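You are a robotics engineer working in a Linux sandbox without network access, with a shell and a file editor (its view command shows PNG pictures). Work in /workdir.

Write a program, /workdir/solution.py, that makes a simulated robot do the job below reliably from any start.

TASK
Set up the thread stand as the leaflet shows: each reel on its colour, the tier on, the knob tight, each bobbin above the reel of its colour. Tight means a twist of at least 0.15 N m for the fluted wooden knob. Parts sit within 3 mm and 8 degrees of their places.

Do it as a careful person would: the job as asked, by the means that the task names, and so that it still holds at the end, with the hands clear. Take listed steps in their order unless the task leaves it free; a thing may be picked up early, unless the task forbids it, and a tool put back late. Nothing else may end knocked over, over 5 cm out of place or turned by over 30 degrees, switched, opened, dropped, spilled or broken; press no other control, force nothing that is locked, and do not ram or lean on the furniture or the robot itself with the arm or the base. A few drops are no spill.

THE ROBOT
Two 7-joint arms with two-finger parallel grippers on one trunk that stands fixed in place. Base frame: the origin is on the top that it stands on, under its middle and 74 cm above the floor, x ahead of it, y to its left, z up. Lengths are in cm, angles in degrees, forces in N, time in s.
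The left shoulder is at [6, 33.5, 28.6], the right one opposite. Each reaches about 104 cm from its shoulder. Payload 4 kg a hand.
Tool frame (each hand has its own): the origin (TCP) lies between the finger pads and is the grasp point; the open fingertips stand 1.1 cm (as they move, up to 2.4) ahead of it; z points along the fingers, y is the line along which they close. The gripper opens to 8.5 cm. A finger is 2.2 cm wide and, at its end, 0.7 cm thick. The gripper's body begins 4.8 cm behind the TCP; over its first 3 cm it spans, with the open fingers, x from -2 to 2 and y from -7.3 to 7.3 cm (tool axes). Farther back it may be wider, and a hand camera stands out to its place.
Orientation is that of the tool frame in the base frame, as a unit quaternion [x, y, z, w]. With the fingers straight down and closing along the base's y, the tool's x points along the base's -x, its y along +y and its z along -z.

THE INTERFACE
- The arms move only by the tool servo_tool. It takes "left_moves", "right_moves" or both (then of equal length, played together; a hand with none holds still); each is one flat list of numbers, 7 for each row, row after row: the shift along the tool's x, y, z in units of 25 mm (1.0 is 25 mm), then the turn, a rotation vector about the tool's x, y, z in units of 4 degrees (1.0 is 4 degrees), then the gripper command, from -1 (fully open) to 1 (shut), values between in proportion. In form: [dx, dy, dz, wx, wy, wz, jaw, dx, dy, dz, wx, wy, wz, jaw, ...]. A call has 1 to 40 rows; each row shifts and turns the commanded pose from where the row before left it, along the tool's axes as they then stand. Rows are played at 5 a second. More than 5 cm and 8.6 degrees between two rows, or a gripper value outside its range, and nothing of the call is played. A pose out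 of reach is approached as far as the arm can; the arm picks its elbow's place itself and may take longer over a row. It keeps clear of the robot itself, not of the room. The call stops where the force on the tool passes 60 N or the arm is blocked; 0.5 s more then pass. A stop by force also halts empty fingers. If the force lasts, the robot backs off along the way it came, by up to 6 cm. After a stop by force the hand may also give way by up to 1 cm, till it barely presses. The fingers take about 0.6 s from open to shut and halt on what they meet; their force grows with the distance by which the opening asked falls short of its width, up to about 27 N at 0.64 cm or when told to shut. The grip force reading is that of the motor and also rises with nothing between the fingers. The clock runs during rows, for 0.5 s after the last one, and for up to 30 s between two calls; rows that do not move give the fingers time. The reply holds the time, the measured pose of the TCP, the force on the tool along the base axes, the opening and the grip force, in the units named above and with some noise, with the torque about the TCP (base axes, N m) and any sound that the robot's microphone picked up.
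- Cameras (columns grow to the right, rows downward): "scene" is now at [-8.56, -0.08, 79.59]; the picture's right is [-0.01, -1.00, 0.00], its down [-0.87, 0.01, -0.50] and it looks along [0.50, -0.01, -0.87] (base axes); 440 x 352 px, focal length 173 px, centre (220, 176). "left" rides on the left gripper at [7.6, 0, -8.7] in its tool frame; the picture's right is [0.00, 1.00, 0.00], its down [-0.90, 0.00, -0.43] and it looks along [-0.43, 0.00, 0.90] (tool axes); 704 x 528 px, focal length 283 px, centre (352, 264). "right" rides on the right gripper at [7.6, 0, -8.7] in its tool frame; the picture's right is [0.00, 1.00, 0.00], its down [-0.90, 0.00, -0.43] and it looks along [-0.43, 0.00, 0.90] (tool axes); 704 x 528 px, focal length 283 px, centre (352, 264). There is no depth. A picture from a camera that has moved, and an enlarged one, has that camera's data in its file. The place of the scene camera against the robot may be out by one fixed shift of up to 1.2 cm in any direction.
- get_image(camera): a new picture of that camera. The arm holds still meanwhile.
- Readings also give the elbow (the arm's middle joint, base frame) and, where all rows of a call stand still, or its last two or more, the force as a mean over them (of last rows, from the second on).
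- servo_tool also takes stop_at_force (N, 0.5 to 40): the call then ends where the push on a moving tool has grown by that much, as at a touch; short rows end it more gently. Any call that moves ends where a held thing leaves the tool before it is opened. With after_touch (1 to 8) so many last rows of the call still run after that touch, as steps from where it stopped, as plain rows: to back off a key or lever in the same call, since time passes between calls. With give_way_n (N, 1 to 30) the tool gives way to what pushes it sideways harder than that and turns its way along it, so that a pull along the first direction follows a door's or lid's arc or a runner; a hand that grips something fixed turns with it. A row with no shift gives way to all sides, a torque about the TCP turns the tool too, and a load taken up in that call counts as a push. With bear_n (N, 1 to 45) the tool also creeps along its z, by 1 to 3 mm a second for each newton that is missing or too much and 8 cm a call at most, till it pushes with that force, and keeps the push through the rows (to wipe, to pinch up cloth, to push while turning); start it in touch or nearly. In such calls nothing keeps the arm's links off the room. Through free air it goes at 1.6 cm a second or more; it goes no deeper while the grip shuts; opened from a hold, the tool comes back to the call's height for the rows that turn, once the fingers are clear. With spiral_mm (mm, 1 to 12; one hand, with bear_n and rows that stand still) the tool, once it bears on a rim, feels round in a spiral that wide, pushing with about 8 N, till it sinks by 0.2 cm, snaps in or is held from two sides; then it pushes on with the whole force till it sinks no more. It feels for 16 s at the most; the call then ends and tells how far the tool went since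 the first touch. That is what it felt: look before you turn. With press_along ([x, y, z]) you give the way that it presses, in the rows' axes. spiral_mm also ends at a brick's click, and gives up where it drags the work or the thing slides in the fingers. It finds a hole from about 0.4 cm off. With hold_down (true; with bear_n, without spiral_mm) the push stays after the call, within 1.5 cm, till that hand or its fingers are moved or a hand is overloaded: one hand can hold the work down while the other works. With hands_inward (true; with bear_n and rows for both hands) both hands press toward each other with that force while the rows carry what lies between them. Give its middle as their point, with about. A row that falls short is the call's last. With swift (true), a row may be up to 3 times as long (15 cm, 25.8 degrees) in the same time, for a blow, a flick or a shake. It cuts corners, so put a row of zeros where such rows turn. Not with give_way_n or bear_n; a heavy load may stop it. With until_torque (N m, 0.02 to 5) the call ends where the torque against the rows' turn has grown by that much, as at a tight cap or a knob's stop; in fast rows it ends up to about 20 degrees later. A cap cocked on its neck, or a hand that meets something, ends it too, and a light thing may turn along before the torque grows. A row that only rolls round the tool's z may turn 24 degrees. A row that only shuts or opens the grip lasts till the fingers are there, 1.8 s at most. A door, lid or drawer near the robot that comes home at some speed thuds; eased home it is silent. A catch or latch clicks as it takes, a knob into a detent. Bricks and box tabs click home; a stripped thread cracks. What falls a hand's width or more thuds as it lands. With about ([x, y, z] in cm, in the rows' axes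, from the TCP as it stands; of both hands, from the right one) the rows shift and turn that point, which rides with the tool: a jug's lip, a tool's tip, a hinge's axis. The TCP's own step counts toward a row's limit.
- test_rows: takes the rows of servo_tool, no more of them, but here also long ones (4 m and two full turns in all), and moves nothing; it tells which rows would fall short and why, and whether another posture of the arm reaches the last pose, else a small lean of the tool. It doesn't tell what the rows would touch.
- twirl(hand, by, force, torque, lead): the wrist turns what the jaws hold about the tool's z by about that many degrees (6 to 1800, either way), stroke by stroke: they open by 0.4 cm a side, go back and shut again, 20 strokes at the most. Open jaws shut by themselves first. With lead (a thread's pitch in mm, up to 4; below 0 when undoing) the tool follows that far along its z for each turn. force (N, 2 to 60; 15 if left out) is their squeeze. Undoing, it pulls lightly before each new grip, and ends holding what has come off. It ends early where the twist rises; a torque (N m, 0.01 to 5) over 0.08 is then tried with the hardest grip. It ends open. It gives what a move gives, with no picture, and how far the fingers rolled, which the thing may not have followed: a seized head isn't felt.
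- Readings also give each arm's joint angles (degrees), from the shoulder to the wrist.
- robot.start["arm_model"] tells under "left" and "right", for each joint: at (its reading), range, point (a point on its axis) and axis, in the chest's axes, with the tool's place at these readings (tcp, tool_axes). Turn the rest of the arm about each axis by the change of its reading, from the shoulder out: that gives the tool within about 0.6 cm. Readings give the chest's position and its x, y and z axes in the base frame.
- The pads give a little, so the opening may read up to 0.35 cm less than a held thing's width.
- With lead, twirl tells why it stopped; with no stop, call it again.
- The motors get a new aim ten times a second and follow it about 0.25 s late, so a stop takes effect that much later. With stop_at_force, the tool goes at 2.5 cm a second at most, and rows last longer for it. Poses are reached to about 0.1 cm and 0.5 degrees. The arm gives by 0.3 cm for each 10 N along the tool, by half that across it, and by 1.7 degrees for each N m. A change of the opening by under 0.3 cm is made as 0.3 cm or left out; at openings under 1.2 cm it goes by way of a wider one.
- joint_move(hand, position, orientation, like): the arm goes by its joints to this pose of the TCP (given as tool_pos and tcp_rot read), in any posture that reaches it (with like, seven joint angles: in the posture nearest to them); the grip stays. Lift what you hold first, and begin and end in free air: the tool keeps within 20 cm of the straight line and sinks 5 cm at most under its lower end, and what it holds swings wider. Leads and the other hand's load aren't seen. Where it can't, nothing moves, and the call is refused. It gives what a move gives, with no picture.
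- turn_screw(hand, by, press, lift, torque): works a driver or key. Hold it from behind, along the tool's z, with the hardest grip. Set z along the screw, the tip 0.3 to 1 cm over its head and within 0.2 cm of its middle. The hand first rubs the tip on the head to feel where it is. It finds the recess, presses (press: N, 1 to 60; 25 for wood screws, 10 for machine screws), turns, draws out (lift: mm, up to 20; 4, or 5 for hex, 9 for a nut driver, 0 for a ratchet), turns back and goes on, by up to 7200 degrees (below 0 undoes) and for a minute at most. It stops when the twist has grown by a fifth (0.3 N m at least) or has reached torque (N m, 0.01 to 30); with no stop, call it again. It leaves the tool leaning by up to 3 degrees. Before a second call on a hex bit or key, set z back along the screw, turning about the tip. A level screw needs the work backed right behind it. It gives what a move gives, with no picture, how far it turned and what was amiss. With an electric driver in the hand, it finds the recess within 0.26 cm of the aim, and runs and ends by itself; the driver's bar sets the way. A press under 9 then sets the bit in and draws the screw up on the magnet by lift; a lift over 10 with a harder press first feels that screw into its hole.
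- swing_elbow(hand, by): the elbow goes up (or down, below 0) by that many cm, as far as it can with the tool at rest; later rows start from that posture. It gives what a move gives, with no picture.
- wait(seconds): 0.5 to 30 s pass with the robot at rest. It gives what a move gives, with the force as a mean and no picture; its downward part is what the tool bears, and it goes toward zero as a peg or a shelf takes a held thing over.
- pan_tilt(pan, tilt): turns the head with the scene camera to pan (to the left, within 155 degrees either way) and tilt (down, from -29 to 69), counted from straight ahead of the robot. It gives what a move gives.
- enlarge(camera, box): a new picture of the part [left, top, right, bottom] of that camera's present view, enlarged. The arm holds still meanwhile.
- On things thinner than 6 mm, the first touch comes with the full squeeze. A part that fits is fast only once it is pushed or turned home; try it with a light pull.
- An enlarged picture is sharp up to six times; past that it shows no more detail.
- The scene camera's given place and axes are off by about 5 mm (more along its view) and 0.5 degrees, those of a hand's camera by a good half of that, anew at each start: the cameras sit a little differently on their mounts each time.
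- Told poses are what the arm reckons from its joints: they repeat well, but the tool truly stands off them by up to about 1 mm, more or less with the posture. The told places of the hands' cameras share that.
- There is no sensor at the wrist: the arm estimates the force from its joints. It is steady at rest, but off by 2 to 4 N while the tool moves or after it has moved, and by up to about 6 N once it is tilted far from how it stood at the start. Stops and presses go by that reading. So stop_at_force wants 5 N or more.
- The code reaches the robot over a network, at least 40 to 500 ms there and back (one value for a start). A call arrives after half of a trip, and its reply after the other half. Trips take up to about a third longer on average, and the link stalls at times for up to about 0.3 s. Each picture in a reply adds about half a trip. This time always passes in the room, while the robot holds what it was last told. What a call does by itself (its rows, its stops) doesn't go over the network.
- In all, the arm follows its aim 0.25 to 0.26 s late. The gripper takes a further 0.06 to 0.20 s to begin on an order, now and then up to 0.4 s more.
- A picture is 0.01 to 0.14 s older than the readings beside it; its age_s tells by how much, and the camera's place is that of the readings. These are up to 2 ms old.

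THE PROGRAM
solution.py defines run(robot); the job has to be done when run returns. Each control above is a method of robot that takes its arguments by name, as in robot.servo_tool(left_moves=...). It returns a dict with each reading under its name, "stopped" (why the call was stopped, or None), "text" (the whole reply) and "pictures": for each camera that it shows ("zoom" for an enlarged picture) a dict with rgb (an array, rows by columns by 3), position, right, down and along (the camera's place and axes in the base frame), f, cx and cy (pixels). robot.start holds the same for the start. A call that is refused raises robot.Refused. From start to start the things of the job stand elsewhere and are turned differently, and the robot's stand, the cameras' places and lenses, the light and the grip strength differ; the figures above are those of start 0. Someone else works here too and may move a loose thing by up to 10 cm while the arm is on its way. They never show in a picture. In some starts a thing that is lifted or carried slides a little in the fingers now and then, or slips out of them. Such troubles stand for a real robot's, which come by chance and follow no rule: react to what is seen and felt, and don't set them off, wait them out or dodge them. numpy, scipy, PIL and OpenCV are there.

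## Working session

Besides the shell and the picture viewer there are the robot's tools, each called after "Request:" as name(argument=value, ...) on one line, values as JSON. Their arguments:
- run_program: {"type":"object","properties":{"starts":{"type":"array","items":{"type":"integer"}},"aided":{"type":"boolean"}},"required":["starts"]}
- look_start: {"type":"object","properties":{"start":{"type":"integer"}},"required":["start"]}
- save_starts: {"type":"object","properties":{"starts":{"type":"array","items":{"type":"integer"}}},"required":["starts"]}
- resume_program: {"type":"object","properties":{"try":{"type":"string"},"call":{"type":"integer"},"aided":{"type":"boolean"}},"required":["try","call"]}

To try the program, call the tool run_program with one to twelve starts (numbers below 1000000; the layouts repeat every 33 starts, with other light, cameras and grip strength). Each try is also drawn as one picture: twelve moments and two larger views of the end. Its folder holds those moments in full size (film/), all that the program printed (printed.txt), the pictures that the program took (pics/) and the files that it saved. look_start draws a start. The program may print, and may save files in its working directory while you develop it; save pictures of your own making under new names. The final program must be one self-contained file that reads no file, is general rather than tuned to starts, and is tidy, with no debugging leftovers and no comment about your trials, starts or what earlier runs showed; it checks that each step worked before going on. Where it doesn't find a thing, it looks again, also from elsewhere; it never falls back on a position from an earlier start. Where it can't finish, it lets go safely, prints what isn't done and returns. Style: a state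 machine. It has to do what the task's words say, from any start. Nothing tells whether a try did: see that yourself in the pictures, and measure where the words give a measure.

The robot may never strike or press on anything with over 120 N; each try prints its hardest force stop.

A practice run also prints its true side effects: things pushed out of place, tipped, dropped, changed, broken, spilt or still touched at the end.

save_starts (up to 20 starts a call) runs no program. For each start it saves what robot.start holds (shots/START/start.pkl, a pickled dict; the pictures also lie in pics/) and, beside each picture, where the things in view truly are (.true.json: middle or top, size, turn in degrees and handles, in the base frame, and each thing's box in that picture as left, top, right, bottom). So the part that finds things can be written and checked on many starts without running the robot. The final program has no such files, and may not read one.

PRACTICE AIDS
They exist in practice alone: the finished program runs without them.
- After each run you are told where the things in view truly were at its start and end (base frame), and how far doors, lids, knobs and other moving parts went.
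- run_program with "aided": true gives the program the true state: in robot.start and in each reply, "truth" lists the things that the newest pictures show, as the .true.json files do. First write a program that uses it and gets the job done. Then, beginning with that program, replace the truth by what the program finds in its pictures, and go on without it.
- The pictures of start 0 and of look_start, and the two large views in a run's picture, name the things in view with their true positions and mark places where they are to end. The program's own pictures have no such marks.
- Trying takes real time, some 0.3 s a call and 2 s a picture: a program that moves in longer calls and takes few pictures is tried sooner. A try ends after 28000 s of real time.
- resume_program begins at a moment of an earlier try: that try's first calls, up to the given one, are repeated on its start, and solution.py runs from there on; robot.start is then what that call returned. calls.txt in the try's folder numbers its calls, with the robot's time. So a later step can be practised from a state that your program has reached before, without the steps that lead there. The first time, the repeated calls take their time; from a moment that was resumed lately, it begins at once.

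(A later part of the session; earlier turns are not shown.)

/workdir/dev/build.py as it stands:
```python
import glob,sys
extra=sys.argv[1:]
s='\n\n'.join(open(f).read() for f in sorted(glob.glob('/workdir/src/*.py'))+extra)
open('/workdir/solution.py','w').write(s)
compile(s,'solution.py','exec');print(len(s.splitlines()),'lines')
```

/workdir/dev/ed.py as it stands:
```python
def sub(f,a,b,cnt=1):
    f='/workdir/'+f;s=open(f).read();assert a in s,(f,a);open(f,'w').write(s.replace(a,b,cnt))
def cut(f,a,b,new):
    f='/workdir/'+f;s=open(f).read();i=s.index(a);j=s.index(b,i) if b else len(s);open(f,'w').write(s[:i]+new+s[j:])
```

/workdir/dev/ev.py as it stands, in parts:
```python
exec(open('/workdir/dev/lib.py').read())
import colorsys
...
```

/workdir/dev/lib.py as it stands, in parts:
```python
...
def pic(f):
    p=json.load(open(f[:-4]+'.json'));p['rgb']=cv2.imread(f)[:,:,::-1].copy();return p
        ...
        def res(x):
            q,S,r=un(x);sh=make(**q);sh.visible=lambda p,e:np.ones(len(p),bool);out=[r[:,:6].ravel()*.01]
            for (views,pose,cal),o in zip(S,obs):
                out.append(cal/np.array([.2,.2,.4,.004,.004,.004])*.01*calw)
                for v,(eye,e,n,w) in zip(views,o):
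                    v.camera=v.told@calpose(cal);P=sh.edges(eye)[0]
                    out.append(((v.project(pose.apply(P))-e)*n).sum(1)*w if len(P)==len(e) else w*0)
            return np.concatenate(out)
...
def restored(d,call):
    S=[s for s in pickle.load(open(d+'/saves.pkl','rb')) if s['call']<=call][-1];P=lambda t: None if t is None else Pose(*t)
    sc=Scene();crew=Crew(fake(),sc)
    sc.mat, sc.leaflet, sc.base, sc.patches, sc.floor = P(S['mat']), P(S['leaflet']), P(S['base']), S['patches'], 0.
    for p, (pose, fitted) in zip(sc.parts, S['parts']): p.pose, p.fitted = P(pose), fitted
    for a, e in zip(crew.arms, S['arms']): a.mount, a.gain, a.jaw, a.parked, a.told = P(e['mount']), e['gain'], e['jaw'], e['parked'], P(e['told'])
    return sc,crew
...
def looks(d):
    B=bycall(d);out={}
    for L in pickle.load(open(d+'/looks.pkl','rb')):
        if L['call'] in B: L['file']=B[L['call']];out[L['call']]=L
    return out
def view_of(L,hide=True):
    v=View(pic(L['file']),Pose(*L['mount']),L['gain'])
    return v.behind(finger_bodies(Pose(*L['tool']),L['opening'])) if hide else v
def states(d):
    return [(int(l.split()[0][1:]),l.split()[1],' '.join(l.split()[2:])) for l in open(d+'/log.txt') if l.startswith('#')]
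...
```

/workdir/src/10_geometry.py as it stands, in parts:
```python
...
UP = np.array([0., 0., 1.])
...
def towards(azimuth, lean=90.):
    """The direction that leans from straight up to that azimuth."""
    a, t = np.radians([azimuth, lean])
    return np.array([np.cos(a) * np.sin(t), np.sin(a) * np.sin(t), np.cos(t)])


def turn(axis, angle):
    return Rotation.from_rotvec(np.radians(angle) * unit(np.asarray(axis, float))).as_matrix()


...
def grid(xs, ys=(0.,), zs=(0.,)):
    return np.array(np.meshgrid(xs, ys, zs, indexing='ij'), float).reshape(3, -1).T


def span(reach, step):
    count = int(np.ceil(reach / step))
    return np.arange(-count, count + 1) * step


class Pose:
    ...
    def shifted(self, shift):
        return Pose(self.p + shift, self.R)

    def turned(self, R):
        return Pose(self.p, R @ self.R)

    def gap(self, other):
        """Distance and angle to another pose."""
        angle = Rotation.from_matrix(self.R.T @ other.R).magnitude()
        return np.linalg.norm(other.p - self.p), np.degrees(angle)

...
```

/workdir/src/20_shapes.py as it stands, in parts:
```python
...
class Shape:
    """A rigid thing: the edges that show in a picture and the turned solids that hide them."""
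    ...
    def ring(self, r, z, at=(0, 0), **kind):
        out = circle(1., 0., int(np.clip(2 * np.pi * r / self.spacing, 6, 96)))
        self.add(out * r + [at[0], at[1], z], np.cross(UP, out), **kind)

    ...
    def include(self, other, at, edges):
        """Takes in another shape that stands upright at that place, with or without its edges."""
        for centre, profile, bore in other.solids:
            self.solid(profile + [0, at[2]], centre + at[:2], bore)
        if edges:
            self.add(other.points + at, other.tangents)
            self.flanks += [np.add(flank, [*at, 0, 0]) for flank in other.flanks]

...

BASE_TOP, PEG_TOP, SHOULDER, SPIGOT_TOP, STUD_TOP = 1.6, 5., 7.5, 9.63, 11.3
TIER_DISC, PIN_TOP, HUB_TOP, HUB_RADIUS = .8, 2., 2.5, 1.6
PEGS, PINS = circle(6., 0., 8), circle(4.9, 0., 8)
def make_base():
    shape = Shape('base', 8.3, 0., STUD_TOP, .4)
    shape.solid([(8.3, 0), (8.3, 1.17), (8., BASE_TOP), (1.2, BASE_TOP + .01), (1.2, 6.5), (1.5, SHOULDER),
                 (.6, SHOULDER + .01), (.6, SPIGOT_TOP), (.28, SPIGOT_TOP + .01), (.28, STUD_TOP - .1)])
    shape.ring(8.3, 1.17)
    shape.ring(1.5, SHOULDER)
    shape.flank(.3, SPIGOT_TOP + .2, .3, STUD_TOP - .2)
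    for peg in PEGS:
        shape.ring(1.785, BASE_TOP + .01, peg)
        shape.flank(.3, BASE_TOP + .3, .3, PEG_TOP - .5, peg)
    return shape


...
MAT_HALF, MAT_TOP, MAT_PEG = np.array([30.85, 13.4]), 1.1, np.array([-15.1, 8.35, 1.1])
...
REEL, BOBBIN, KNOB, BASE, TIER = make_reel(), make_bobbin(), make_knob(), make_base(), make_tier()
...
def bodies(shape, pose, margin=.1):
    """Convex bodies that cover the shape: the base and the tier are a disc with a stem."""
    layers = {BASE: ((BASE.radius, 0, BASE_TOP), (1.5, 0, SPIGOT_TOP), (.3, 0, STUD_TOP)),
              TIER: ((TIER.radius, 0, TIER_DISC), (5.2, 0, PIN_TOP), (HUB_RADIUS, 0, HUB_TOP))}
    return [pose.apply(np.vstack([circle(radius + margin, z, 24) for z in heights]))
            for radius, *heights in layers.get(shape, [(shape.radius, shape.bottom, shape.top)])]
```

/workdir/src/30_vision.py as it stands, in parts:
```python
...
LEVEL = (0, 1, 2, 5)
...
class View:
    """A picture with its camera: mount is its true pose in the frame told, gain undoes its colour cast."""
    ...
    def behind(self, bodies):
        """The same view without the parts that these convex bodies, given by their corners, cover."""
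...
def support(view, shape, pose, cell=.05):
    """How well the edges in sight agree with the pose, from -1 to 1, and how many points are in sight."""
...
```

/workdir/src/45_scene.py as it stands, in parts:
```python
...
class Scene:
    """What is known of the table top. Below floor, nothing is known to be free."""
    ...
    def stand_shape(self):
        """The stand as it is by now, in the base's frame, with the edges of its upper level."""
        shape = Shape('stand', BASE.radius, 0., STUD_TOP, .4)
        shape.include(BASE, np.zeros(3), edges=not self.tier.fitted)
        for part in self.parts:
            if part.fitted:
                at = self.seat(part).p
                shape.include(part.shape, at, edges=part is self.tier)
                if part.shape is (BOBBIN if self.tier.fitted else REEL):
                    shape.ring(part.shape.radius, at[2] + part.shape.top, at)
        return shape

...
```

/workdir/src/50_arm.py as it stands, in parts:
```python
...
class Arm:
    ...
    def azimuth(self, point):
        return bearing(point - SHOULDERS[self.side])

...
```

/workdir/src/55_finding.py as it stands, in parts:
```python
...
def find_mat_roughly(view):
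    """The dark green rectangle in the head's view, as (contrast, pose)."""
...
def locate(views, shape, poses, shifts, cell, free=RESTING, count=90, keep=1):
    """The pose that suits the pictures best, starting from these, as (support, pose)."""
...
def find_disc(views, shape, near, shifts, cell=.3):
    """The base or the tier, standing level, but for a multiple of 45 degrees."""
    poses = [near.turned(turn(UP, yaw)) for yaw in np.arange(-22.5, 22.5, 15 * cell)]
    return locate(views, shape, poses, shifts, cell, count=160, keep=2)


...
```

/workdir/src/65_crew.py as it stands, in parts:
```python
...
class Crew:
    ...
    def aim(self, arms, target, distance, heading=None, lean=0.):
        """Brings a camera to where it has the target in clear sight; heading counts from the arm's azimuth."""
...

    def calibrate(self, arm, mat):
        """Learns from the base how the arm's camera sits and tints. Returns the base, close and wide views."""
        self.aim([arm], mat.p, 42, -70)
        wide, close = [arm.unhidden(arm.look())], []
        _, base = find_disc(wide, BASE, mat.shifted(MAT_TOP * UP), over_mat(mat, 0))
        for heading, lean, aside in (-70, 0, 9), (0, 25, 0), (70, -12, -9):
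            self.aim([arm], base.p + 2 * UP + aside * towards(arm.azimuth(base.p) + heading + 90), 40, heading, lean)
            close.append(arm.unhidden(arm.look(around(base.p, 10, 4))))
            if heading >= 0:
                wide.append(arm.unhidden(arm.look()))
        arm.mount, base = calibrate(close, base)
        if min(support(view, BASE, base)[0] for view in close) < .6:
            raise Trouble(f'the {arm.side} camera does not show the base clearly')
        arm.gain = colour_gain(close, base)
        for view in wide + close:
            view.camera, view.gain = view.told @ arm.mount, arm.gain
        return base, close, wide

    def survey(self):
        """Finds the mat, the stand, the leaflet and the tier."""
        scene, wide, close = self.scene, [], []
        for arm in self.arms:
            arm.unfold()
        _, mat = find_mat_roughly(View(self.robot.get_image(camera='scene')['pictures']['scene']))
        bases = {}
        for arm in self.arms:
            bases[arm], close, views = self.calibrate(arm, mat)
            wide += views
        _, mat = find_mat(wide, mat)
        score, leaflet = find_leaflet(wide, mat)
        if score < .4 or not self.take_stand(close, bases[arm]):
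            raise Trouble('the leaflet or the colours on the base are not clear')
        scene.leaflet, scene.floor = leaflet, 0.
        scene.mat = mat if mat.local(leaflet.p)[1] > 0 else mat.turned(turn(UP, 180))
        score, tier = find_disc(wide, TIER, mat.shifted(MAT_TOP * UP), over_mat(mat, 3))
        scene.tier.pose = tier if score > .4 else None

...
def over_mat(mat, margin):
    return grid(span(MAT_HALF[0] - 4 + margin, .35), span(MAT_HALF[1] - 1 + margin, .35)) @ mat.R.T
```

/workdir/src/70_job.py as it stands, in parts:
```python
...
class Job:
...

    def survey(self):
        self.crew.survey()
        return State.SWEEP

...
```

View /workdir/v/a.png

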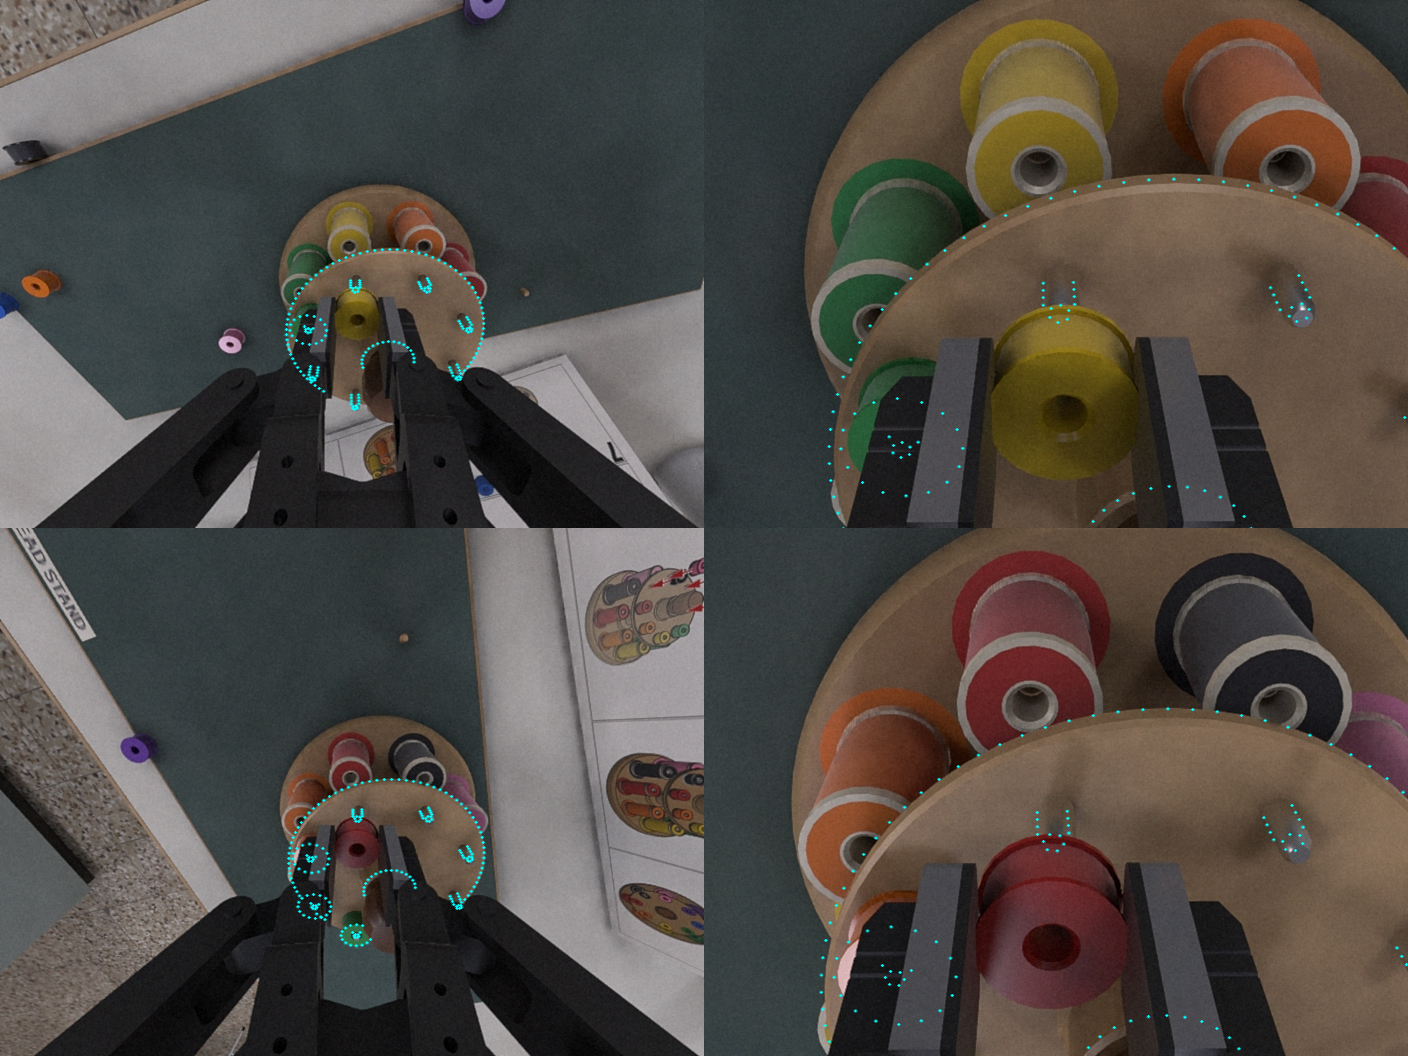

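```bash
cd /workdir && cat > /tmp/m2.py <<'E'
exec(open('dev/lib.py').read())
old=Scene.stand_shape
def v1(self):
    s=old(self);s.ring(8.3,1.17);return s
def v2(self):
    s=old(self);s.ring(8.3,1.17,smooth=True);s.ring(8.3,0.,smooth=True);return s
def v3(self):
    s=v2(self)
    for peg in PEGS: s.ring(1.785,BASE_TOP+.01,peg)
    return s
for d in sys.argv[1:]:
    L=looks(d);S=states(d);res={}
    for (c0,st,nm),(c1,_,_) in zip(S,S[1:]):
        if st!='FIT' or 'bobbin' not in nm: continue
        cs=[c for c in sorted(L) if c0<c<=c1][1:3]
        if len(cs)<2: continue
        V=[]
        for c in cs:
            v=view_of(L[c]);V.append(v.behind(bodies(BOBBIN,Pose(*L[c]['tool'])@Pose(*L[c]['held']))))
        for k,f in enumerate((old,v1,v2,v3)):
            Scene.stand_shape=f
            sc,crew=restored(d,c0)
            poses=[sc.base.turned(turn(UP,y)) for y in span(6,1.5)]
            s,b=locate(V,sc.stand_shape(),poses,grid(span(.2,.12),span(.2,.12)),.14,LEVEL,160)
            res.setdefault(k,[]).append([s,*b.p,b.yaw])
    for k,r in res.items():
        r=np.array(r);print(d[5:],k,'score min %.2f mean %.2f'%(r[:,0].min(),r[:,0].mean()),'sd',r[:,1:].std(0).round(2),'z %.2f..%.2f'%(r[:,3].min(),r[:,3].max()),'yaw %.1f'%r[:,4].mean())
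E
(python /tmp/m2.py runs/021_start13 runs/021_start0 runs/021_start17 runs/020_start13 > /tmp/a.txt &  python /tmp/m2.py runs/021_start11 runs/021_start18 runs/021_start19 runs/021_start20 > /tmp/b.txt; wait); cat /tmp/a.txt /tmp/b.txt
```

```text
021_start13 0 score min 0.49 mean 0.68 sd [0.07 0.04 0.1  0.33] z 0.70..1.05 yaw -84.0
021_start13 1 score min 0.63 mean 0.70 sd [0.07 0.04 0.05 0.38] z 0.89..1.10 yaw -84.0
021_start13 2 score min 0.67 mean 0.76 sd [0.06 0.04 0.05 0.3 ] z 0.99..1.13 yaw -83.9
021_start13 3 score min 0.64 mean 0.74 sd [0.06 0.04 0.04 0.1 ] z 1.00..1.11 yaw -84.0
021_start0 0 score min 0.59 mean 0.74 sd [0.03 0.06 0.13 0.07] z 0.73..1.13 yaw -45.0
021_start0 1 score min 0.66 mean 0.78 sd [0.03 0.07 0.1  0.22] z 0.81..1.15 yaw -45.0
021_start0 2 score min 0.66 mean 0.78 sd [0.03 0.04 0.03 0.16] z 1.03..1.12 yaw -45.0
021_start0 3 score min 0.63 mean 0.74 sd [0.04 0.03 0.05 0.13] z 1.03..1.18 yaw -45.2
021_start17 0 score min 0.68 mean 0.73 sd [0.03 0.04 0.04 0.15] z 0.91..1.03 yaw 45.0
021_start17 1 score min 0.67 mean 0.72 sd [0.04 0.04 0.04 0.31] z 0.85..1.00 yaw 45.3
021_start17 2 score min 0.67 mean 0.73 sd [0.03 0.04 0.04 0.11] z 0.89..1.00 yaw 45.1
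021_start17 3 score min 0.64 mean 0.69 sd [0.03 0.04 0.03 0.09] z 0.91..1.00 yaw 45.1
020_start13 0 score min 0.56 mean 0.65 sd [0.06 0.03 0.05 0.21] z 0.96..1.07 yaw -84.2
020_start13 1 score min 0.67 mean 0.73 sd [0.06 0.02 0.06 0.42] z 0.94..1.11 yaw -83.9
020_start13 2 score min 0.77 mean 0.81 sd [0.05 0.04 0.03 0.18] z 1.07..1.14 yaw -84.1
020_start13 3 score min 0.76 mean 0.79 sd [0.05 0.04 0.02 0.05] z 1.07..1.12 yaw -84.1
021_start11 0 score min 0.67 mean 0.77 sd [0.06 0.03 0.03 0.12] z 0.99..1.08 yaw -46.5
021_start11 1 score min 0.62 mean 0.78 sd [0.06 0.03 0.04 0.1 ] z 1.00..1.12 yaw -46.5
021_start11 2 score min 0.62 mean 0.78 sd [0.06 0.03 0.04 0.12] z 1.00..1.12 yaw -46.4
021_start11 3 score min 0.58 mean 0.73 sd [0.05 0.03 0.04 0.1 ] z 0.99..1.12 yaw -46.4
021_start18 0 score min 0.67 mean 0.75 sd [0.05 0.07 0.04 0.14] z 0.99..1.12 yaw 90.4
021_start18 1 score min 0.66 mean 0.73 sd [0.05 0.07 0.05 0.13] z 1.00..1.14 yaw 90.4
021_start18 2 score min 0.66 mean 0.73 sd [0.05 0.07 0.04 0.11] z 1.00..1.14 yaw 90.4
021_start18 3 score min 0.52 mean 0.67 sd [0.05 0.07 0.05 0.11] z 1.00..1.15 yaw 90.5
021_start19 0 score min 0.70 mean 0.79 sd [0.02 0.01 0.04 0.15] z 0.93..1.06 yaw 0.1
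021_start19 1 score min 0.64 mean 0.78 sd [0.02 0.01 0.06 0.14] z 0.93..1.11 yaw 0.2
021_start19 2 score min 0.64 mean 0.79 sd [0.02 0.01 0.06 0.14] z 0.93..1.11 yaw 0.2
021_start19 3 score min 0.61 mean 0.75 sd [0.02 0.01 0.05 0.14] z 0.93..1.10 yaw 0.1
021_start20 0 score min 0.69 mean 0.76 sd [0.04 0.02 0.02 0.07] z 0.99..1.04 yaw -0.4
021_start20 1 score min 0.68 mean 0.75 sd [0.03 0.02 0.08 0.08] z 0.80..1.10 yaw -0.4
021_start20 2 score min 0.68 mean 0.77 sd [0.03 0.02 0.02 0.09] z 1.00..1.07 yaw -0.4
021_start20 3 score min 0.62 mean 0.75 sd [0.03 0.02 0.03 0.07] z 1.00..1.08 yaw -0.5
```

```bash
cd /workdir && python - <<'E'
exec(open('dev/ed.py').read())
sub('src/45_scene.py','''        """The stand as it is by now, in the base's frame, with the edges of its upper level."""
        shape = Shape('stand', BASE.radius, 0., STUD_TOP, .4)
        shape.include(BASE, np.zeros(3), edges=not self.tier.fitted)
''','''        """The stand as it is by now, in the base's frame, with its outline and the edges of its upper level."""
        shape = Shape('stand', BASE.radius, 0., STUD_TOP, .4)
        shape.include(BASE, np.zeros(3), edges=not self.tier.fitted)
        for height in (0., BASE_RIM) if self.tier.fitted else ():
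            shape.ring(BASE.radius, height, smooth=True)
''')
sub('src/20_shapes.py','BASE_TOP, PEG_TOP, SHOULDER, SPIGOT_TOP, STUD_TOP = 1.6, 5., 7.5, 9.63, 11.3','BASE_RIM, BASE_TOP, PEG_TOP, SHOULDER, SPIGOT_TOP, STUD_TOP = 1.17, 1.6, 5., 7.5, 9.63, 11.3')
sub('src/20_shapes.py','(8.3, 1.17), (8., BASE_TOP)','(8.3, BASE_RIM), (8., BASE_TOP)')
sub('src/20_shapes.py','shape.ring(8.3, 1.17)','shape.ring(8.3, BASE_RIM)')
sub('src/65_crew.py','''    def calibrate(self, arm, mat):''','''    def calibrate(self, arm, mat, slant):''')
sub('src/65_crew.py','self.aim([arm], mat.p, 42, -70)','self.aim([arm], mat.p, 42, -70, slant)')
sub('src/65_crew.py','''            self.aim([arm], base.p + 2 * UP + aside * towards(arm.azimuth(base.p) + heading + 90), 40, heading, lean)
''','''            target = base.p + 2 * UP + aside * towards(arm.azimuth(base.p) + heading + 90)
            self.aim([arm], target, 40, heading, lean + slant)
''')
sub('src/65_crew.py','''        arm.mount, base = calibrate(close, base)
''','''        shifts = grid(span(4, .3), span(4, .3))
        arm.mount, base = calibrate(close, [find_disc([view], BASE, base, shifts)[1] for view in close])
''')
sub('src/65_crew.py','''    def survey(self):
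        """Finds the mat, the stand, the leaflet and the tier."""''','''    def survey(self, slant):
        """Finds the mat, the stand, the leaflet and the tier, in views that lean by that much more."""''')
sub('src/65_crew.py','self.calibrate(arm, mat)','self.calibrate(arm, mat, slant)')
sub('src/70_job.py','self.crew.survey()','self.crew.survey((0, 12, -12, 25)[self.setbacks[self.due] % 4])')
E
cat > /tmp/c21.py <<'E'
exec(open('dev/lib.py').read())
for d in sorted(glob.glob('runs/02[01]_start*')):
    L=looks(d);cs=sorted(L)[:12]
    f=sorted(glob.glob(d+'/pics/*scene.png'))[-1 if 'start21' in d else 1]
    out=[]
    for k in (0,6):
        _,mat=find_mat_roughly(View(pic(f))) if not k else (0,mat)
        W=[view_of(L[cs[k]])]
        s,b=find_disc(W,BASE,mat.shifted(MAT_TOP*UP),over_mat(mat,0))
        V=[view_of(L[cs[k+i]]) for i in (1,2,4)]
        m,b=calibrate(V,[find_disc([v],BASE,b,grid(span(4,.3),span(4,.3)))[1] for v in V])
        old=Pose(*L[[c for c in sorted(L)[12:] if L[c]['side']==L[cs[k]]['side']][0]]['mount']) if any(L[c]['side']==L[cs[k]]['side'] for c in sorted(L)[12:]) else m
        out.append('%s %.2f d %.2f %.2f'%(m.p.round(2),min(support(v,BASE,b)[0] for v in V),*old.gap(m)))
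    print(d[5:],*out)
E
python /tmp/c21.py
```

```text
020_start0 [0.08 0.06 0.64] 0.92 d 0.00 0.00 [-0.03 -0.1  -0.26] 0.91 d 0.00 0.00
020_start1 [-0.12 -0.08  0.35] 0.86 d 0.00 0.00 [-0.25 -0.12  0.04] 0.91 d 0.00 0.00
020_start11 [ 0.03 -0.14  0.46] 0.91 d 0.00 0.00 [ 0.06 -0.03  0.62] 0.92 d 0.00 0.00
020_start12 [ 0.07 -0.44  0.21] 0.92 d 0.00 0.00 [0.16 0.11 0.3 ] 0.89 d 0.00 0.00
020_start13 [-0.12 -0.19  0.28] 0.86 d 0.00 0.00 [0.12 0.06 0.01] 0.92 d 0.00 0.00
020_start14 [ 0.1  -0.23  0.26] 0.92 d 0.00 0.00 [-0.03 -0.18 -0.44] 0.88 d 0.00 0.00
020_start15 [ 0.2  -0.    0.25] 0.90 d 0.00 0.00 [-0.13 -0.24 -0.1 ] 0.92 d 0.00 0.00
020_start16 [-0.27  0.03 -0.16] 0.91 d 0.00 0.00 [0.28 0.08 0.87] 0.91 d 0.00 0.00
021_start0 [0.09 0.03 0.66] 0.92 d 0.00 0.00 [ 0.01 -0.1  -0.23] 0.92 d 0.00 0.00
021_start11 [ 0.03 -0.15  0.47] 0.91 d 0.00 0.00 [ 0.07 -0.05  0.65] 0.92 d 0.00 0.00
021_start13 [-0.12 -0.19  0.27] 0.90 d 0.00 0.00 [0.12 0.06 0.01] 0.83 d 0.00 0.00
021_start17 [ 0.04 -0.06 -0.18] 0.93 d 0.00 0.00 [ 0.04  0.16 -0.13] 0.92 d 0.00 0.00
021_start18 [0.19 0.16 0.24] 0.90 d 0.00 0.00 [-0.08 -0.08 -0.09] 0.91 d 0.00 0.00
021_start19 [0.12 0.03 0.02] 0.91 d 0.00 0.00 [-0.22 -0.11  0.61] 0.94 d 0.00 0.00
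021_start20 [-0.15 -0.04 -0.09] 0.90 d 0.00 0.00 [ 0.17 -0.05 -0.07] 0.92 d 0.00 0.00
021_start21 [-0.13  0.18  0.05] 0.91 d 0.00 0.00 [ 0.34 -0.44  0.13] 0.91 d 0.49 0.35
```

```bash
cd /workdir && python dev/build.py dev/log.py && cat dev/sum.sh dev/lg.sh
```

```text
2199 lines
#!/bin/bash
# sum.sh batch : one line per run with its oddities
for d in runs/$1_start*; do echo "$d regrips $(grep -c SET_DOWN $d/log.txt) search $(grep -c '^#.*SEARCH' $d/log.txt) insF $(grep -c 'insert False' $d/log.txt) unfold $(grep -c unfold $d/log.txt) swing $(grep -c swing_elbow $d/log.txt) reach $(grep -c 'out of reach' $d/log.txt) lean $(grep -c 'leant\|blocked' $d/log.txt) thud $(grep -c thud $d/log.txt) rise $(grep rise $d/log.txt | tail -1 | cut -c9-13) cpu $(grep cpu $d/log.txt | awk '{if($2>m)m=$2}END{print m}') minstand $(grep '   stand' $d/log.txt | awk 'BEGIN{m=1}{if($2<m)m=$2}END{print m}') minheld $(grep '   held' $d/log.txt | awk 'BEGIN{m=1}{if($2<m)m=$2}END{print m}')"; done
#!/bin/bash
# lg.sh run from to
awk -v a=$2 -v b=$3 '/^#[0-9]+/{n=substr($1,2)+0} n>=a&&n<=b' runs/$1/log.txt | cut -c1-${4:-210}
```

Request:
run_program(starts=[21,22,23,24,25,26,27,28])

```text
start 21: the program ran to its end; ended at 904 s after 478 calls; force stops 0; side effects: none; picture: runs/022_start21/film.png
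truly, at the start (base frame, cm): thread stand base middle [44.2, 9.0, 6.8], turned 90.0 degrees; bobbin tier middle [41.4, 29.5, 2.4], turned 90.0 degrees; red cotton reel middle [46.3, -2.9, 3.3], turned -158.0 degrees; red wound bobbin middle [58.8, 48.7, 0.6], turned -90.0 degrees; orange cotton reel middle [31.6, -8.5, 1.8], turned 59.0 degrees; orange wound bobbin middle [62.0, 8.7, 0.6], turned -145.0 degrees; yellow cotton reel middle [51.2, -8.3, 3.3], turned -135.0 degrees; yellow wound bobbin middle [42.2, 19.8, 1.7], turned 95.0 degrees; green cotton reel middle [57.1, -18.2, 3.3], turned 25.0 degrees; green wound bobbin middle [51.2, 22.4, 1.7], turned -161.0 degrees; blue cotton reel middle [50.1, -18.5, 3.3], turned -12.0 degrees; blue wound bobbin middle [54.1, 47.3, 0.6], turned 45.0 degrees; purple cotton reel middle [36.5, -25.3, 1.3], turned 14.0 degrees; purple wound bobbin middle [55.6, 18.3, 1.7], turned -155.0 degrees; pink cotton reel middle [56.7, 3.3, 3.3], turned 149.0 degrees; pink wound bobbin middle [60.3, 18.0, 1.7], turned 56.0 degrees
truly, at the end (base frame, cm): thread stand base middle [44.2, 9.0, 6.8], turned 89.0 degrees; bobbin tier middle [44.2, 9.1, 9.8], turned 89.0 degrees; red cotton reel middle [50.2, 8.9, 4.9], turned 141.0 degrees; red wound bobbin middle [49.1, 9.0, 9.8], turned -132.0 degrees; orange cotton reel middle [48.6, 13.2, 4.9], turned -165.0 degrees; orange wound bobbin middle [47.7, 12.5, 9.8], turned -137.0 degrees; yellow cotton reel middle [44.3, 15.0, 4.9], turned -61.0 degrees; yellow wound bobbin middle [44.3, 13.9, 9.8], turned 42.0 degrees; green cotton reel middle [40.1, 13.4, 4.9], turned 34.0 degrees; green wound bobbin middle [40.8, 12.6, 9.8], turned -156.0 degrees; blue cotton reel middle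 [38.2, 9.1, 4.9], turned -9.0 degrees; blue wound bobbin middle [39.3, 9.2, 9.8], turned 55.0 degrees; purple cotton reel middle [39.9, 4.9, 4.9], turned -125.0 degrees; purple wound bobbin middle [40.6, 5.7, 9.8], turned -38.0 degrees; pink cotton reel middle [44.0, 3.0, 4.9], turned 105.0 degrees; pink wound bobbin middle [44.1, 4.2, 9.8], turned 0.0 degrees
The thread stand is set up.
fitted 18 tight True calls 478 setbacks 0

start 22: the program ran to its end; ended at 981 s after 540 calls; force stops 0; side effects: none; picture: runs/022_start22/film.png
truly, at the start (base frame, cm): thread stand base middle [47.4, -1.8, 6.8], turned -139.0 degrees; bobbin tier middle [54.3, 19.0, 2.4], turned 94.0 degrees; red cotton reel middle [35.9, -9.0, 3.3], turned 45.0 degrees; red wound bobbin middle [70.3, 25.2, 0.6], turned -95.0 degrees; orange cotton reel middle [33.4, -16.3, 3.3], turned -173.0 degrees; orange wound bobbin middle [70.3, 7.5, 1.7], turned -26.0 degrees; yellow cotton reel middle [34.4, 12.9, 1.3], turned 46.0 degrees; yellow wound bobbin middle [58.3, 6.0, 1.7], turned 45.0 degrees; green cotton reel middle [35.0, -29.5, 3.3], turned 34.0 degrees; green wound bobbin middle [65.8, 6.2, 1.7], turned 45.0 degrees; blue cotton reel middle [26.4, -20.6, 3.3], turned -155.0 degrees; blue wound bobbin middle [78.3, 11.5, 1.0], turned 46.0 degrees; purple cotton reel middle [11.6, -12.7, 1.3], turned -47.0 degrees; purple wound bobbin middle [66.4, 12.0, 1.7], turned -46.0 degrees; pink cotton reel middle [39.6, -21.9, 3.3], turned 69.0 degrees; pink wound bobbin middle [70.8, 0.9, 0.6], turned -166.0 degrees
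truly, at the end (base frame, cm): thread stand base middle [47.4, -1.8, 6.8], turned -139.0 degrees; bobbin tier middle [47.4, -1.9, 9.8], turned 130.0 degrees; red cotton reel middle [43.5, 2.8, 4.9], turned 152.0 degrees; red wound bobbin middle [44.2, 1.9, 9.8], turned 154.0 degrees; orange cotton reel middle [41.4, -1.3, 4.9], turned 144.0 degrees; orange wound bobbin middle [42.5, -1.4, 9.8], turned -76.0 degrees; yellow cotton reel middle [42.8, -5.7, 4.9], turned 0.0 degrees; yellow wound bobbin middle [43.6, -5.1, 9.8], turned 16.0 degrees; green cotton reel middle [46.9, -7.8, 4.9], turned 84.0 degrees; green wound bobbin middle [47.0, -6.7, 9.8], turned 50.0 degrees; blue cotton reel middle [51.3, -6.4, 4.9], turned -128.0 degrees; blue wound bobbin middle [50.5, -5.6, 9.8], turned 118.0 degrees; purple cotton reel middle [53.3, -2.3, 4.9], turned -103.0 degrees; purple wound bobbin middle [52.2, -2.2, 9.8], turned -96.0 degrees; pink cotton reel middle [51.9, 2.0, 4.9], turned 54.0 degrees; pink wound bobbin middle [51.1, 1.3, 9.8], turned -117.0 degrees
GRASP: the fingers did not close on the green bobbin
The thread stand is set up.
fitted 18 tight True calls 540 setbacks 1

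start 23: the program ran to its end; ended at 1175 s after 548 calls; force stops 0; side effects: none; picture: runs/022_start23/film.png
truly, at the start (base frame, cm): thread stand base middle [49.2, -6.0, 6.8], turned 90.0 degrees; bobbin tier middle [44.2, 12.8, 2.4], turned 54.0 degrees; red cotton reel middle [51.7, -21.0, 3.3], turned 90.0 degrees; red wound bobbin middle [46.1, 24.1, 1.7], turned 153.0 degrees; orange cotton reel middle [63.0, -3.2, 3.3], turned -57.0 degrees; orange wound bobbin middle [62.1, 1.5, 1.7], turned 179.0 degrees; yellow cotton reel middle [65.3, -26.4, 3.3], turned 6.0 degrees; yellow wound bobbin middle [67.3, 13.8, 1.0], turned -87.0 degrees; green cotton reel middle [68.9, -40.3, 1.3], turned -165.0 degrees; green wound bobbin middle [58.5, 11.0, 1.7], turned 2.0 degrees; blue cotton reel middle [47.3, -35.9, 3.3], turned -138.0 degrees; blue wound bobbin middle [68.8, 21.5, 0.6], turned -127.0 degrees; purple cotton reel middle [43.3, -41.2, 2.2], turned 11.0 degrees; purple wound bobbin middle [65.1, -9.7, 1.7], turned -103.0 degrees; pink cotton reel middle [44.9, -27.6, 3.3], turned 160.0 degrees; pink wound bobbin middle [56.4, 7.1, 1.7], turned -147.0 degrees
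truly, at the end (base frame, cm): thread stand base middle [49.2, -6.0, 6.8], turned 90.0 degrees; bobbin tier middle [49.2, -6.0, 9.8], turned 90.0 degrees; red cotton reel middle [55.2, -6.0, 4.9], turned 52.0 degrees; red wound bobbin middle [54.1, -6.0, 9.8], turned 86.0 degrees; orange cotton reel middle [53.4, -1.7, 4.9], turned -78.0 degrees; orange wound bobbin middle [52.7, -2.5, 9.8], turned 137.0 degrees; yellow cotton reel middle [49.2, 0.0, 4.9], turned 104.0 degrees; yellow wound bobbin middle [49.2, -1.0, 9.8], turned -14.0 degrees; green cotton reel middle [45.0, -1.8, 4.9], turned -110.0 degrees; green wound bobbin middle [45.7, -2.5, 9.8], turned 12.0 degrees; blue cotton reel middle [43.2, -6.0, 4.9], turned -113.0 degrees; blue wound bobbin middle [44.3, -6.0, 9.8], turned -139.0 degrees; purple cotton reel middle [45.0, -10.3, 4.9], turned 82.0 degrees; purple wound bobbin middle [45.8, -9.4, 9.8], turned -68.0 degrees; pink cotton reel middle [49.3, -11.9, 4.9], turned 158.0 degrees; pink wound bobbin middle [49.2, -10.9, 9.8], turned 174.0 degrees
The thread stand is set up.
fitted 18 tight True calls 548 setbacks 0

start 24: the program ran to its end; ended at 859 s after 434 calls; force stops 0; side effects: none; picture: runs/022_start24/film.png
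truly, at the start (base frame, cm): thread stand base middle [49.2, 4.0, 6.8], turned 90.0 degrees; bobbin tier middle [46.4, 24.5, 2.4], turned 90.0 degrees; red cotton reel middle [48.3, -10.0, 3.3], turned -2.0 degrees; red wound bobbin middle [65.2, 34.3, 1.7], turned -119.0 degrees; orange cotton reel middle [63.7, -11.7, 3.3], turned -1.0 degrees; orange wound bobbin middle [40.7, 15.7, 1.7], turned 154.0 degrees; yellow cotton reel middle [57.5, -9.0, 3.3], turned -109.0 degrees; yellow wound bobbin middle [66.5, 11.0, 1.1], turned -91.0 degrees; green cotton reel middle [65.2, -28.5, 2.2], turned 53.0 degrees; green wound bobbin middle [60.6, 11.4, 1.7], turned 61.0 degrees; blue cotton reel middle [49.6, -23.3, 3.3], turned 168.0 degrees; blue wound bobbin middle [53.7, 43.7, 0.6], turned 115.0 degrees; purple cotton reel middle [36.1, -22.9, 2.2], turned -3.0 degrees; purple wound bobbin middle [63.1, 24.8, 1.7], turned 106.0 degrees; pink cotton reel middle [44.2, -16.9, 3.3], turned 169.0 degrees; pink wound bobbin middle [59.1, 19.3, 1.7], turned -44.0 degrees
truly, at the end (base frame, cm): thread stand base middle [49.2, 4.1, 6.8], turned 90.0 degrees; bobbin tier middle [49.2, 4.1, 9.8], turned 91.0 degrees; red cotton reel middle [55.2, 4.1, 4.9], turned -54.0 degrees; red wound bobbin middle [54.1, 4.1, 9.8], turned -158.0 degrees; orange cotton reel middle [53.5, 8.3, 4.9], turned -30.0 degrees; orange wound bobbin middle [52.7, 7.6, 9.8], turned 114.0 degrees; yellow cotton reel middle [49.2, 10.0, 4.9], turned -15.0 degrees; yellow wound bobbin middle [49.3, 9.0, 9.8], turned -41.0 degrees; green cotton reel middle [45.0, 8.3, 4.9], turned 49.0 degrees; green wound bobbin middle [45.8, 7.5, 9.8], turned 42.0 degrees; blue cotton reel middle [43.2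, 4.0, 4.9], turned 118.0 degrees; blue wound bobbin middle [44.4, 4.0, 9.8], turned 129.0 degrees; purple cotton reel middle [45.0, -0.2, 4.9], turned -30.0 degrees; purple wound bobbin middle [45.9, 0.6, 9.8], turned 67.0 degrees; pink cotton reel middle [49.3, -1.9, 4.9], turned -130.0 degrees; pink wound bobbin middle [49.3, -0.9, 9.8], turned -44.0 degrees
The thread stand is set up.
fitted 18 tight True calls 434 setbacks 0

start 25: the program ran to its end; ended at 903 s after 476 calls; force stops 0; side effects: none; picture: runs/022_start25/film.png
truly, at the start (base frame, cm): thread stand base middle [51.8, 10.5, 6.8], turned 45.0 degrees; bobbin tier middle [64.3, 26.9, 2.4], turned 45.0 degrees; red cotton reel middle [48.2, -2.1, 3.3], turned -68.0 degrees; red wound bobbin middle [76.4, 30.7, 1.1], turned 20.0 degrees; orange cotton reel middle [57.6, -0.6, 3.3], turned 109.0 degrees; orange wound bobbin middle [70.5, 4.7, 1.1], turned -118.0 degrees; yellow cotton reel middle [32.7, -5.3, 3.3], turned 21.0 degrees; yellow wound bobbin middle [59.0, -5.4, 1.7], turned -127.0 degrees; green cotton reel middle [37.6, -23.1, 2.2], turned 154.0 degrees; green wound bobbin middle [64.8, 2.2, 1.7], turned 84.0 degrees; blue cotton reel middle [37.7, -12.4, 3.3], turned 136.0 degrees; blue wound bobbin middle [81.1, 36.5, 0.6], turned 95.0 degrees; purple cotton reel middle [26.4, -1.1, 3.3], turned 112.0 degrees; purple wound bobbin middle [65.2, 14.6, 1.7], turned 129.0 degrees; pink cotton reel middle [48.6, -13.0, 3.3], turned -89.0 degrees; pink wound bobbin middle [77.9, 16.2, 1.7], turned -17.0 degrees
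truly, at the end (base frame, cm): thread stand base middle [51.8, 10.5, 6.8], turned 45.0 degrees; bobbin tier middle [51.7, 10.5, 9.8], turned 44.0 degrees; red cotton reel middle [56.0, 6.2, 4.9], turned -65.0 degrees; red wound bobbin middle [55.2, 6.9, 9.8], turned -87.0 degrees; orange cotton reel middle [57.8, 10.4, 4.9], turned 59.0 degrees; orange wound bobbin middle [56.6, 10.4, 9.8], turned -102.0 degrees; yellow cotton reel middle [56.1, 14.6, 4.9], turned 9.0 degrees; yellow wound bobbin middle [55.3, 13.8, 9.8], turned -75.0 degrees; green cotton reel middle [51.8, 16.5, 4.9], turned 170.0 degrees; green wound bobbin middle [51.8, 15.3, 9.8], turned 53.0 degrees; blue cotton reel middle [47.6, 14.7, 4.9], turned 139.0 degrees; blue wound bobbin middle [48.4, 14.0, 9.8], turned 48.0 degrees; purple cotton reel middle [45.7, 10.5, 4.9], turned 61.0 degrees; purple wound bobbin middle [46.9, 10.5, 9.8], turned 123.0 degrees; pink cotton reel middle [47.5, 6.3, 4.9], turned -138.0 degrees; pink wound bobbin middle [48.3, 7.0, 9.8], turned -1.0 degrees
The thread stand is set up.
fitted 18 tight True calls 476 setbacks 0

start 26: the program ran to its end; ended at 1207 s after 591 calls; force stops 0; side effects: none; picture: runs/022_start26/film.png
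truly, at the start (base frame, cm): thread stand base middle [49.2, -6.0, 6.8], turned 90.0 degrees; bobbin tier middle [46.4, 14.5, 2.4], turned 90.0 degrees; red cotton reel middle [45.3, -21.4, 3.3], turned -115.0 degrees; red wound bobbin middle [43.0, 24.3, 1.7], turned -25.0 degrees; orange cotton reel middle [68.1, -22.9, 1.3], turned 85.0 degrees; orange wound bobbin middle [59.7, 16.3, 1.7], turned 10.0 degrees; yellow cotton reel middle [52.7, -27.5, 3.3], turned 153.0 degrees; yellow wound bobbin middle [66.5, 6.4, 1.1], turned -91.0 degrees; green cotton reel middle [63.8, -39.6, 1.3], turned 2.0 degrees; green wound bobbin middle [62.1, -9.5, 1.7], turned 48.0 degrees; blue cotton reel middle [51.7, -33.0, 3.3], turned 90.0 degrees; blue wound bobbin middle [53.7, 25.8, 1.1], turned -2.0 degrees; purple cotton reel middle [39.9, -41.2, 1.3], turned 8.0 degrees; purple wound bobbin middle [60.5, -0.4, 1.7], turned -96.0 degrees; pink cotton reel middle [62.0, -17.8, 3.3], turned -73.0 degrees; pink wound bobbin middle [63.1, -26.9, 1.7], turned 27.0 degrees
truly, at the end (base frame, cm): thread stand base middle [49.2, -5.9, 6.8], turned 90.0 degrees; bobbin tier middle [49.2, -6.0, 9.8], turned 90.0 degrees; red cotton reel middle [55.2, -6.0, 4.9], turned -138.0 degrees; red wound bobbin middle [54.1, -6.0, 9.8], turned -61.0 degrees; orange cotton reel middle [53.4, -1.7, 4.9], turned -153.0 degrees; orange wound bobbin middle [52.7, -2.5, 9.8], turned -34.0 degrees; yellow cotton reel middle [49.2, 0.1, 4.9], turned 133.0 degrees; yellow wound bobbin middle [49.2, -1.0, 9.8], turned -34.0 degrees; green cotton reel middle [45.0, -1.7, 4.9], turned 133.0 degrees; green wound bobbin middle [45.7, -2.5, 9.8], turned 50.0 degrees; blue cotton reel middle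 [43.2, -5.9, 4.9], turned 95.0 degrees; blue wound bobbin middle [44.3, -5.9, 9.8], turned -112.0 degrees; purple cotton reel middle [45.0, -10.2, 4.9], turned -51.0 degrees; purple wound bobbin middle [45.7, -9.4, 9.8], turned -120.0 degrees; pink cotton reel middle [49.2, -11.9, 4.9], turned 45.0 degrees; pink wound bobbin middle [49.2, -10.8, 9.8], turned 110.0 degrees
CARRY: the green reel has slipped out of the fingers
The thread stand is set up.
fitted 18 tight True calls 591 setbacks 1

start 27: the program ran to its end; ended at 1279 s after 571 calls; force stops 0; side effects: none; picture: runs/022_start27/film.png
truly, at the start (base frame, cm): thread stand base middle [64.0, -19.2, 6.8], turned 0.0 degrees; bobbin tier middle [85.7, -15.6, 2.4], turned -42.0 degrees; red cotton reel middle [49.4, -22.9, 3.3], turned 34.0 degrees; red wound bobbin middle [101.1, -30.0, 0.6], turned -94.0 degrees; orange cotton reel middle [44.6, -31.7, 3.3], turned -28.0 degrees; orange wound bobbin middle [75.0, -36.6, 1.1], turned 52.0 degrees; yellow cotton reel middle [43.3, -9.5, 3.3], turned 132.0 degrees; yellow wound bobbin middle [72.9, -32.2, 1.7], turned 33.0 degrees; green cotton reel middle [34.3, -30.9, 3.3], turned -62.0 degrees; green wound bobbin middle [88.8, -35.4, 1.7], turned 118.0 degrees; blue cotton reel middle [38.6, -23.0, 3.3], turned -49.0 degrees; blue wound bobbin middle [93.8, -34.4, 1.7], turned -73.0 degrees; purple cotton reel middle [31.6, -10.8, 2.2], turned 30.0 degrees; purple wound bobbin middle [68.8, -31.0, 1.7], turned 82.0 degrees; pink cotton reel middle [51.7, -10.3, 3.3], turned -174.0 degrees; pink wound bobbin middle [67.1, -37.4, 1.0], turned -179.0 degrees
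truly, at the end (base frame, cm): thread stand base middle [64.2, -19.6, 6.8], turned -4.0 degrees; bobbin tier middle [64.2, -19.6, 9.8], turned -4.0 degrees; red cotton reel middle [63.8, -25.6, 4.9], turned 24.0 degrees; red wound bobbin middle [63.9, -24.4, 9.8], turned -35.0 degrees; orange cotton reel middle [68.2, -24.2, 4.9], turned -72.0 degrees; orange wound bobbin middle [67.4, -23.3, 9.8], turned 75.0 degrees; yellow cotton reel middle [70.2, -20.1, 4.9], turned 103.0 degrees; yellow wound bobbin middle [69.1, -19.9, 9.8], turned -4.0 degrees; green cotton reel middle [68.7, -15.7, 4.9], turned -27.0 degrees; green wound bobbin middle [67.9, -16.4, 9.8], turned 97.0 degrees; blue cotton reel middle [64.6, -13.6, 4.9], turned -49.0 degrees; blue wound bobbin middle [64.6, -14.7, 9.8], turned -143.0 degrees; purple cotton reel middle [60.3, -15.1, 4.9], turned -23.0 degrees; purple wound bobbin middle [61.0, -15.9, 9.8], turned 99.0 degrees; pink cotton reel middle [58.2, -19.2, 4.9], turned 163.0 degrees; pink wound bobbin middle [59.3, -19.2, 9.8], turned -126.0 degrees
CARRY: the green bobbin has slipped out of the fingers
VERIFY: the black bobbin does not sit on its seat
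The thread stand is set up.
fitted 18 tight True calls 571 setbacks 2

start 28: the program ran to its end; ended at 1067 s after 497 calls; force stops 0; side effects: none; picture: runs/022_start28/film.png
truly, at the start (base frame, cm): thread stand base middle [49.2, -6.0, 6.8], turned 90.0 degrees; bobbin tier middle [46.4, 10.2, 2.4], turned 178.0 degrees; red cotton reel middle [56.0, -19.0, 3.3], turned 31.0 degrees; red wound bobbin middle [47.6, 28.6, 0.6], turned -117.0 degrees; orange cotton reel middle [59.8, -27.2, 3.3], turned 90.0 degrees; orange wound bobbin middle [67.4, 13.0, 1.0], turned 79.0 degrees; yellow cotton reel middle [34.9, -25.9, 1.3], turned 84.0 degrees; yellow wound bobbin middle [63.9, -19.1, 1.7], turned -84.0 degrees; green cotton reel middle [67.9, -34.3, 1.3], turned 90.0 degrees; green wound bobbin middle [68.5, 9.7, 0.6], turned 3.0 degrees; blue cotton reel middle [51.7, -33.0, 3.3], turned 90.0 degrees; blue wound bobbin middle [62.7, 24.8, 1.7], turned 31.0 degrees; purple cotton reel middle [40.3, -39.7, 2.2], turned 3.0 degrees; purple wound bobbin middle [61.1, -6.2, 1.7], turned -93.0 degrees; pink cotton reel middle [43.5, -17.5, 3.3], turned -147.0 degrees; pink wound bobbin middle [59.0, 11.3, 1.7], turned 74.0 degrees
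truly, at the end (base frame, cm): thread stand base middle [49.2, -5.9, 6.8], turned 90.0 degrees; bobbin tier middle [49.2, -6.0, 9.8], turned -180.0 degrees; red cotton reel middle [55.2, -5.9, 4.9], turned 9.0 degrees; red wound bobbin middle [54.1, -5.9, 9.8], turned -176.0 degrees; orange cotton reel middle [53.4, -1.7, 4.9], turned 128.0 degrees; orange wound bobbin middle [52.6, -2.4, 9.8], turned 45.0 degrees; yellow cotton reel middle [49.2, 0.0, 4.9], turned 160.0 degrees; yellow wound bobbin middle [49.1, -1.1, 9.8], turned 19.0 degrees; green cotton reel middle [44.9, -1.7, 4.9], turned 34.0 degrees; green wound bobbin middle [45.7, -2.5, 9.8], turned 3.0 degrees; blue cotton reel middle [43.2, -5.9, 4.9], turned 83.0 degrees; blue wound bobbin middle [44.3, -6.0, 9.8], turned 32.0 degrees; purple cotton reel middle [45.0, -10.1, 4.9], turned -23.0 degrees; purple wound bobbin middle [45.7, -9.4, 9.8], turned -110.0 degrees; pink cotton reel middle [49.2, -11.9, 4.9], turned -35.0 degrees; pink wound bobbin middle [49.2, -10.8, 9.8], turned 82.0 degrees
CARRY: the tier has slipped out of the fingers
The thread stand is set up.
fitted 18 tight True calls 497 setbacks 1
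```

```bash
cd /workdir && dev/sum.sh 022; grep -n "VERIFY black bobbin" runs/022_start27/log.txt; grep "   stand" runs/022_start27/log.txt | awk '{print $3,$4,$5,$6,$7,$8}' | uniq | awk 'NR%3==0' | tr '\n' ';' | cut -c1-1500
```

```text
runs/022_start21 regrips 4 search 0 insF 0 unfold 2 swing 0 reach 0 lean 0 thud 0 rise 0.106 cpu 26.0 minstand 0.54 minheld 0.69
runs/022_start22 regrips 4 search 1 insF 0 unfold 2 swing 0 reach 0 lean 0 thud 0 rise 0.118 cpu 26.9 minstand 0.61 minheld 0.71
runs/022_start23 regrips 8 search 5 insF 0 unfold 2 swing 0 reach 0 lean 0 thud 0 rise 0.031 cpu 24.0 minstand 0.60 minheld 0.70
runs/022_start24 regrips 1 search 0 insF 0 unfold 2 swing 0 reach 0 lean 0 thud 0 rise 0.090 cpu 21.2 minstand 0.52 minheld 0.74
runs/022_start25 regrips 3 search 0 insF 0 unfold 2 swing 0 reach 0 lean 0 thud 0 rise 0.128 cpu 24.9 minstand 0.56 minheld 0.72
runs/022_start26 regrips 7 search 1 insF 0 unfold 2 swing 0 reach 0 lean 0 thud 0 rise 0.170 cpu 24.5 minstand 0.57 minheld 0.73
runs/022_start27 regrips 9 search 2 insF 3 unfold 2 swing 0 reach 0 lean 0 thud 1 rise 0.085 cpu 23.9 minstand 0.59 minheld 0.45
runs/022_start28 regrips 4 search 1 insF 0 unfold 2 swing 0 reach 0 lean 0 thud 1 rise 0.006 cpu 24.9 minstand 0.59 minheld 0.71
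353:#454 VERIFY black bobbin
[ 64.16 -19.2 1.17] -90.1 ;[ 64.15 -19.3 1.16] -90.1 ;[ 64.19 -19.2 1.16] -90.1 ;[ 64.17 -19.22 1.19] -90.0 ;[ 64.13 -19.28 1.14] -90.0 ;[ 64.12 -19.13 1.26] -90.2 ;[ 64.27 -19.55 1.11] -94.2 ;[ 64.28 -19.53 1.14] -94.2 ;[ 64.33 -19.56 1.13] -94.2 ;[ 64.32 -19.71 1.09] -94.4 ;[ 64.3 -19.52 1.08] -94.3 ;[ 64.31 -19.54 1.06] -94.4 ;[ 64.33 -19.68 1.09] -94.5 ;[ 64.31 -19.68 1.1 ] -94.3;
```

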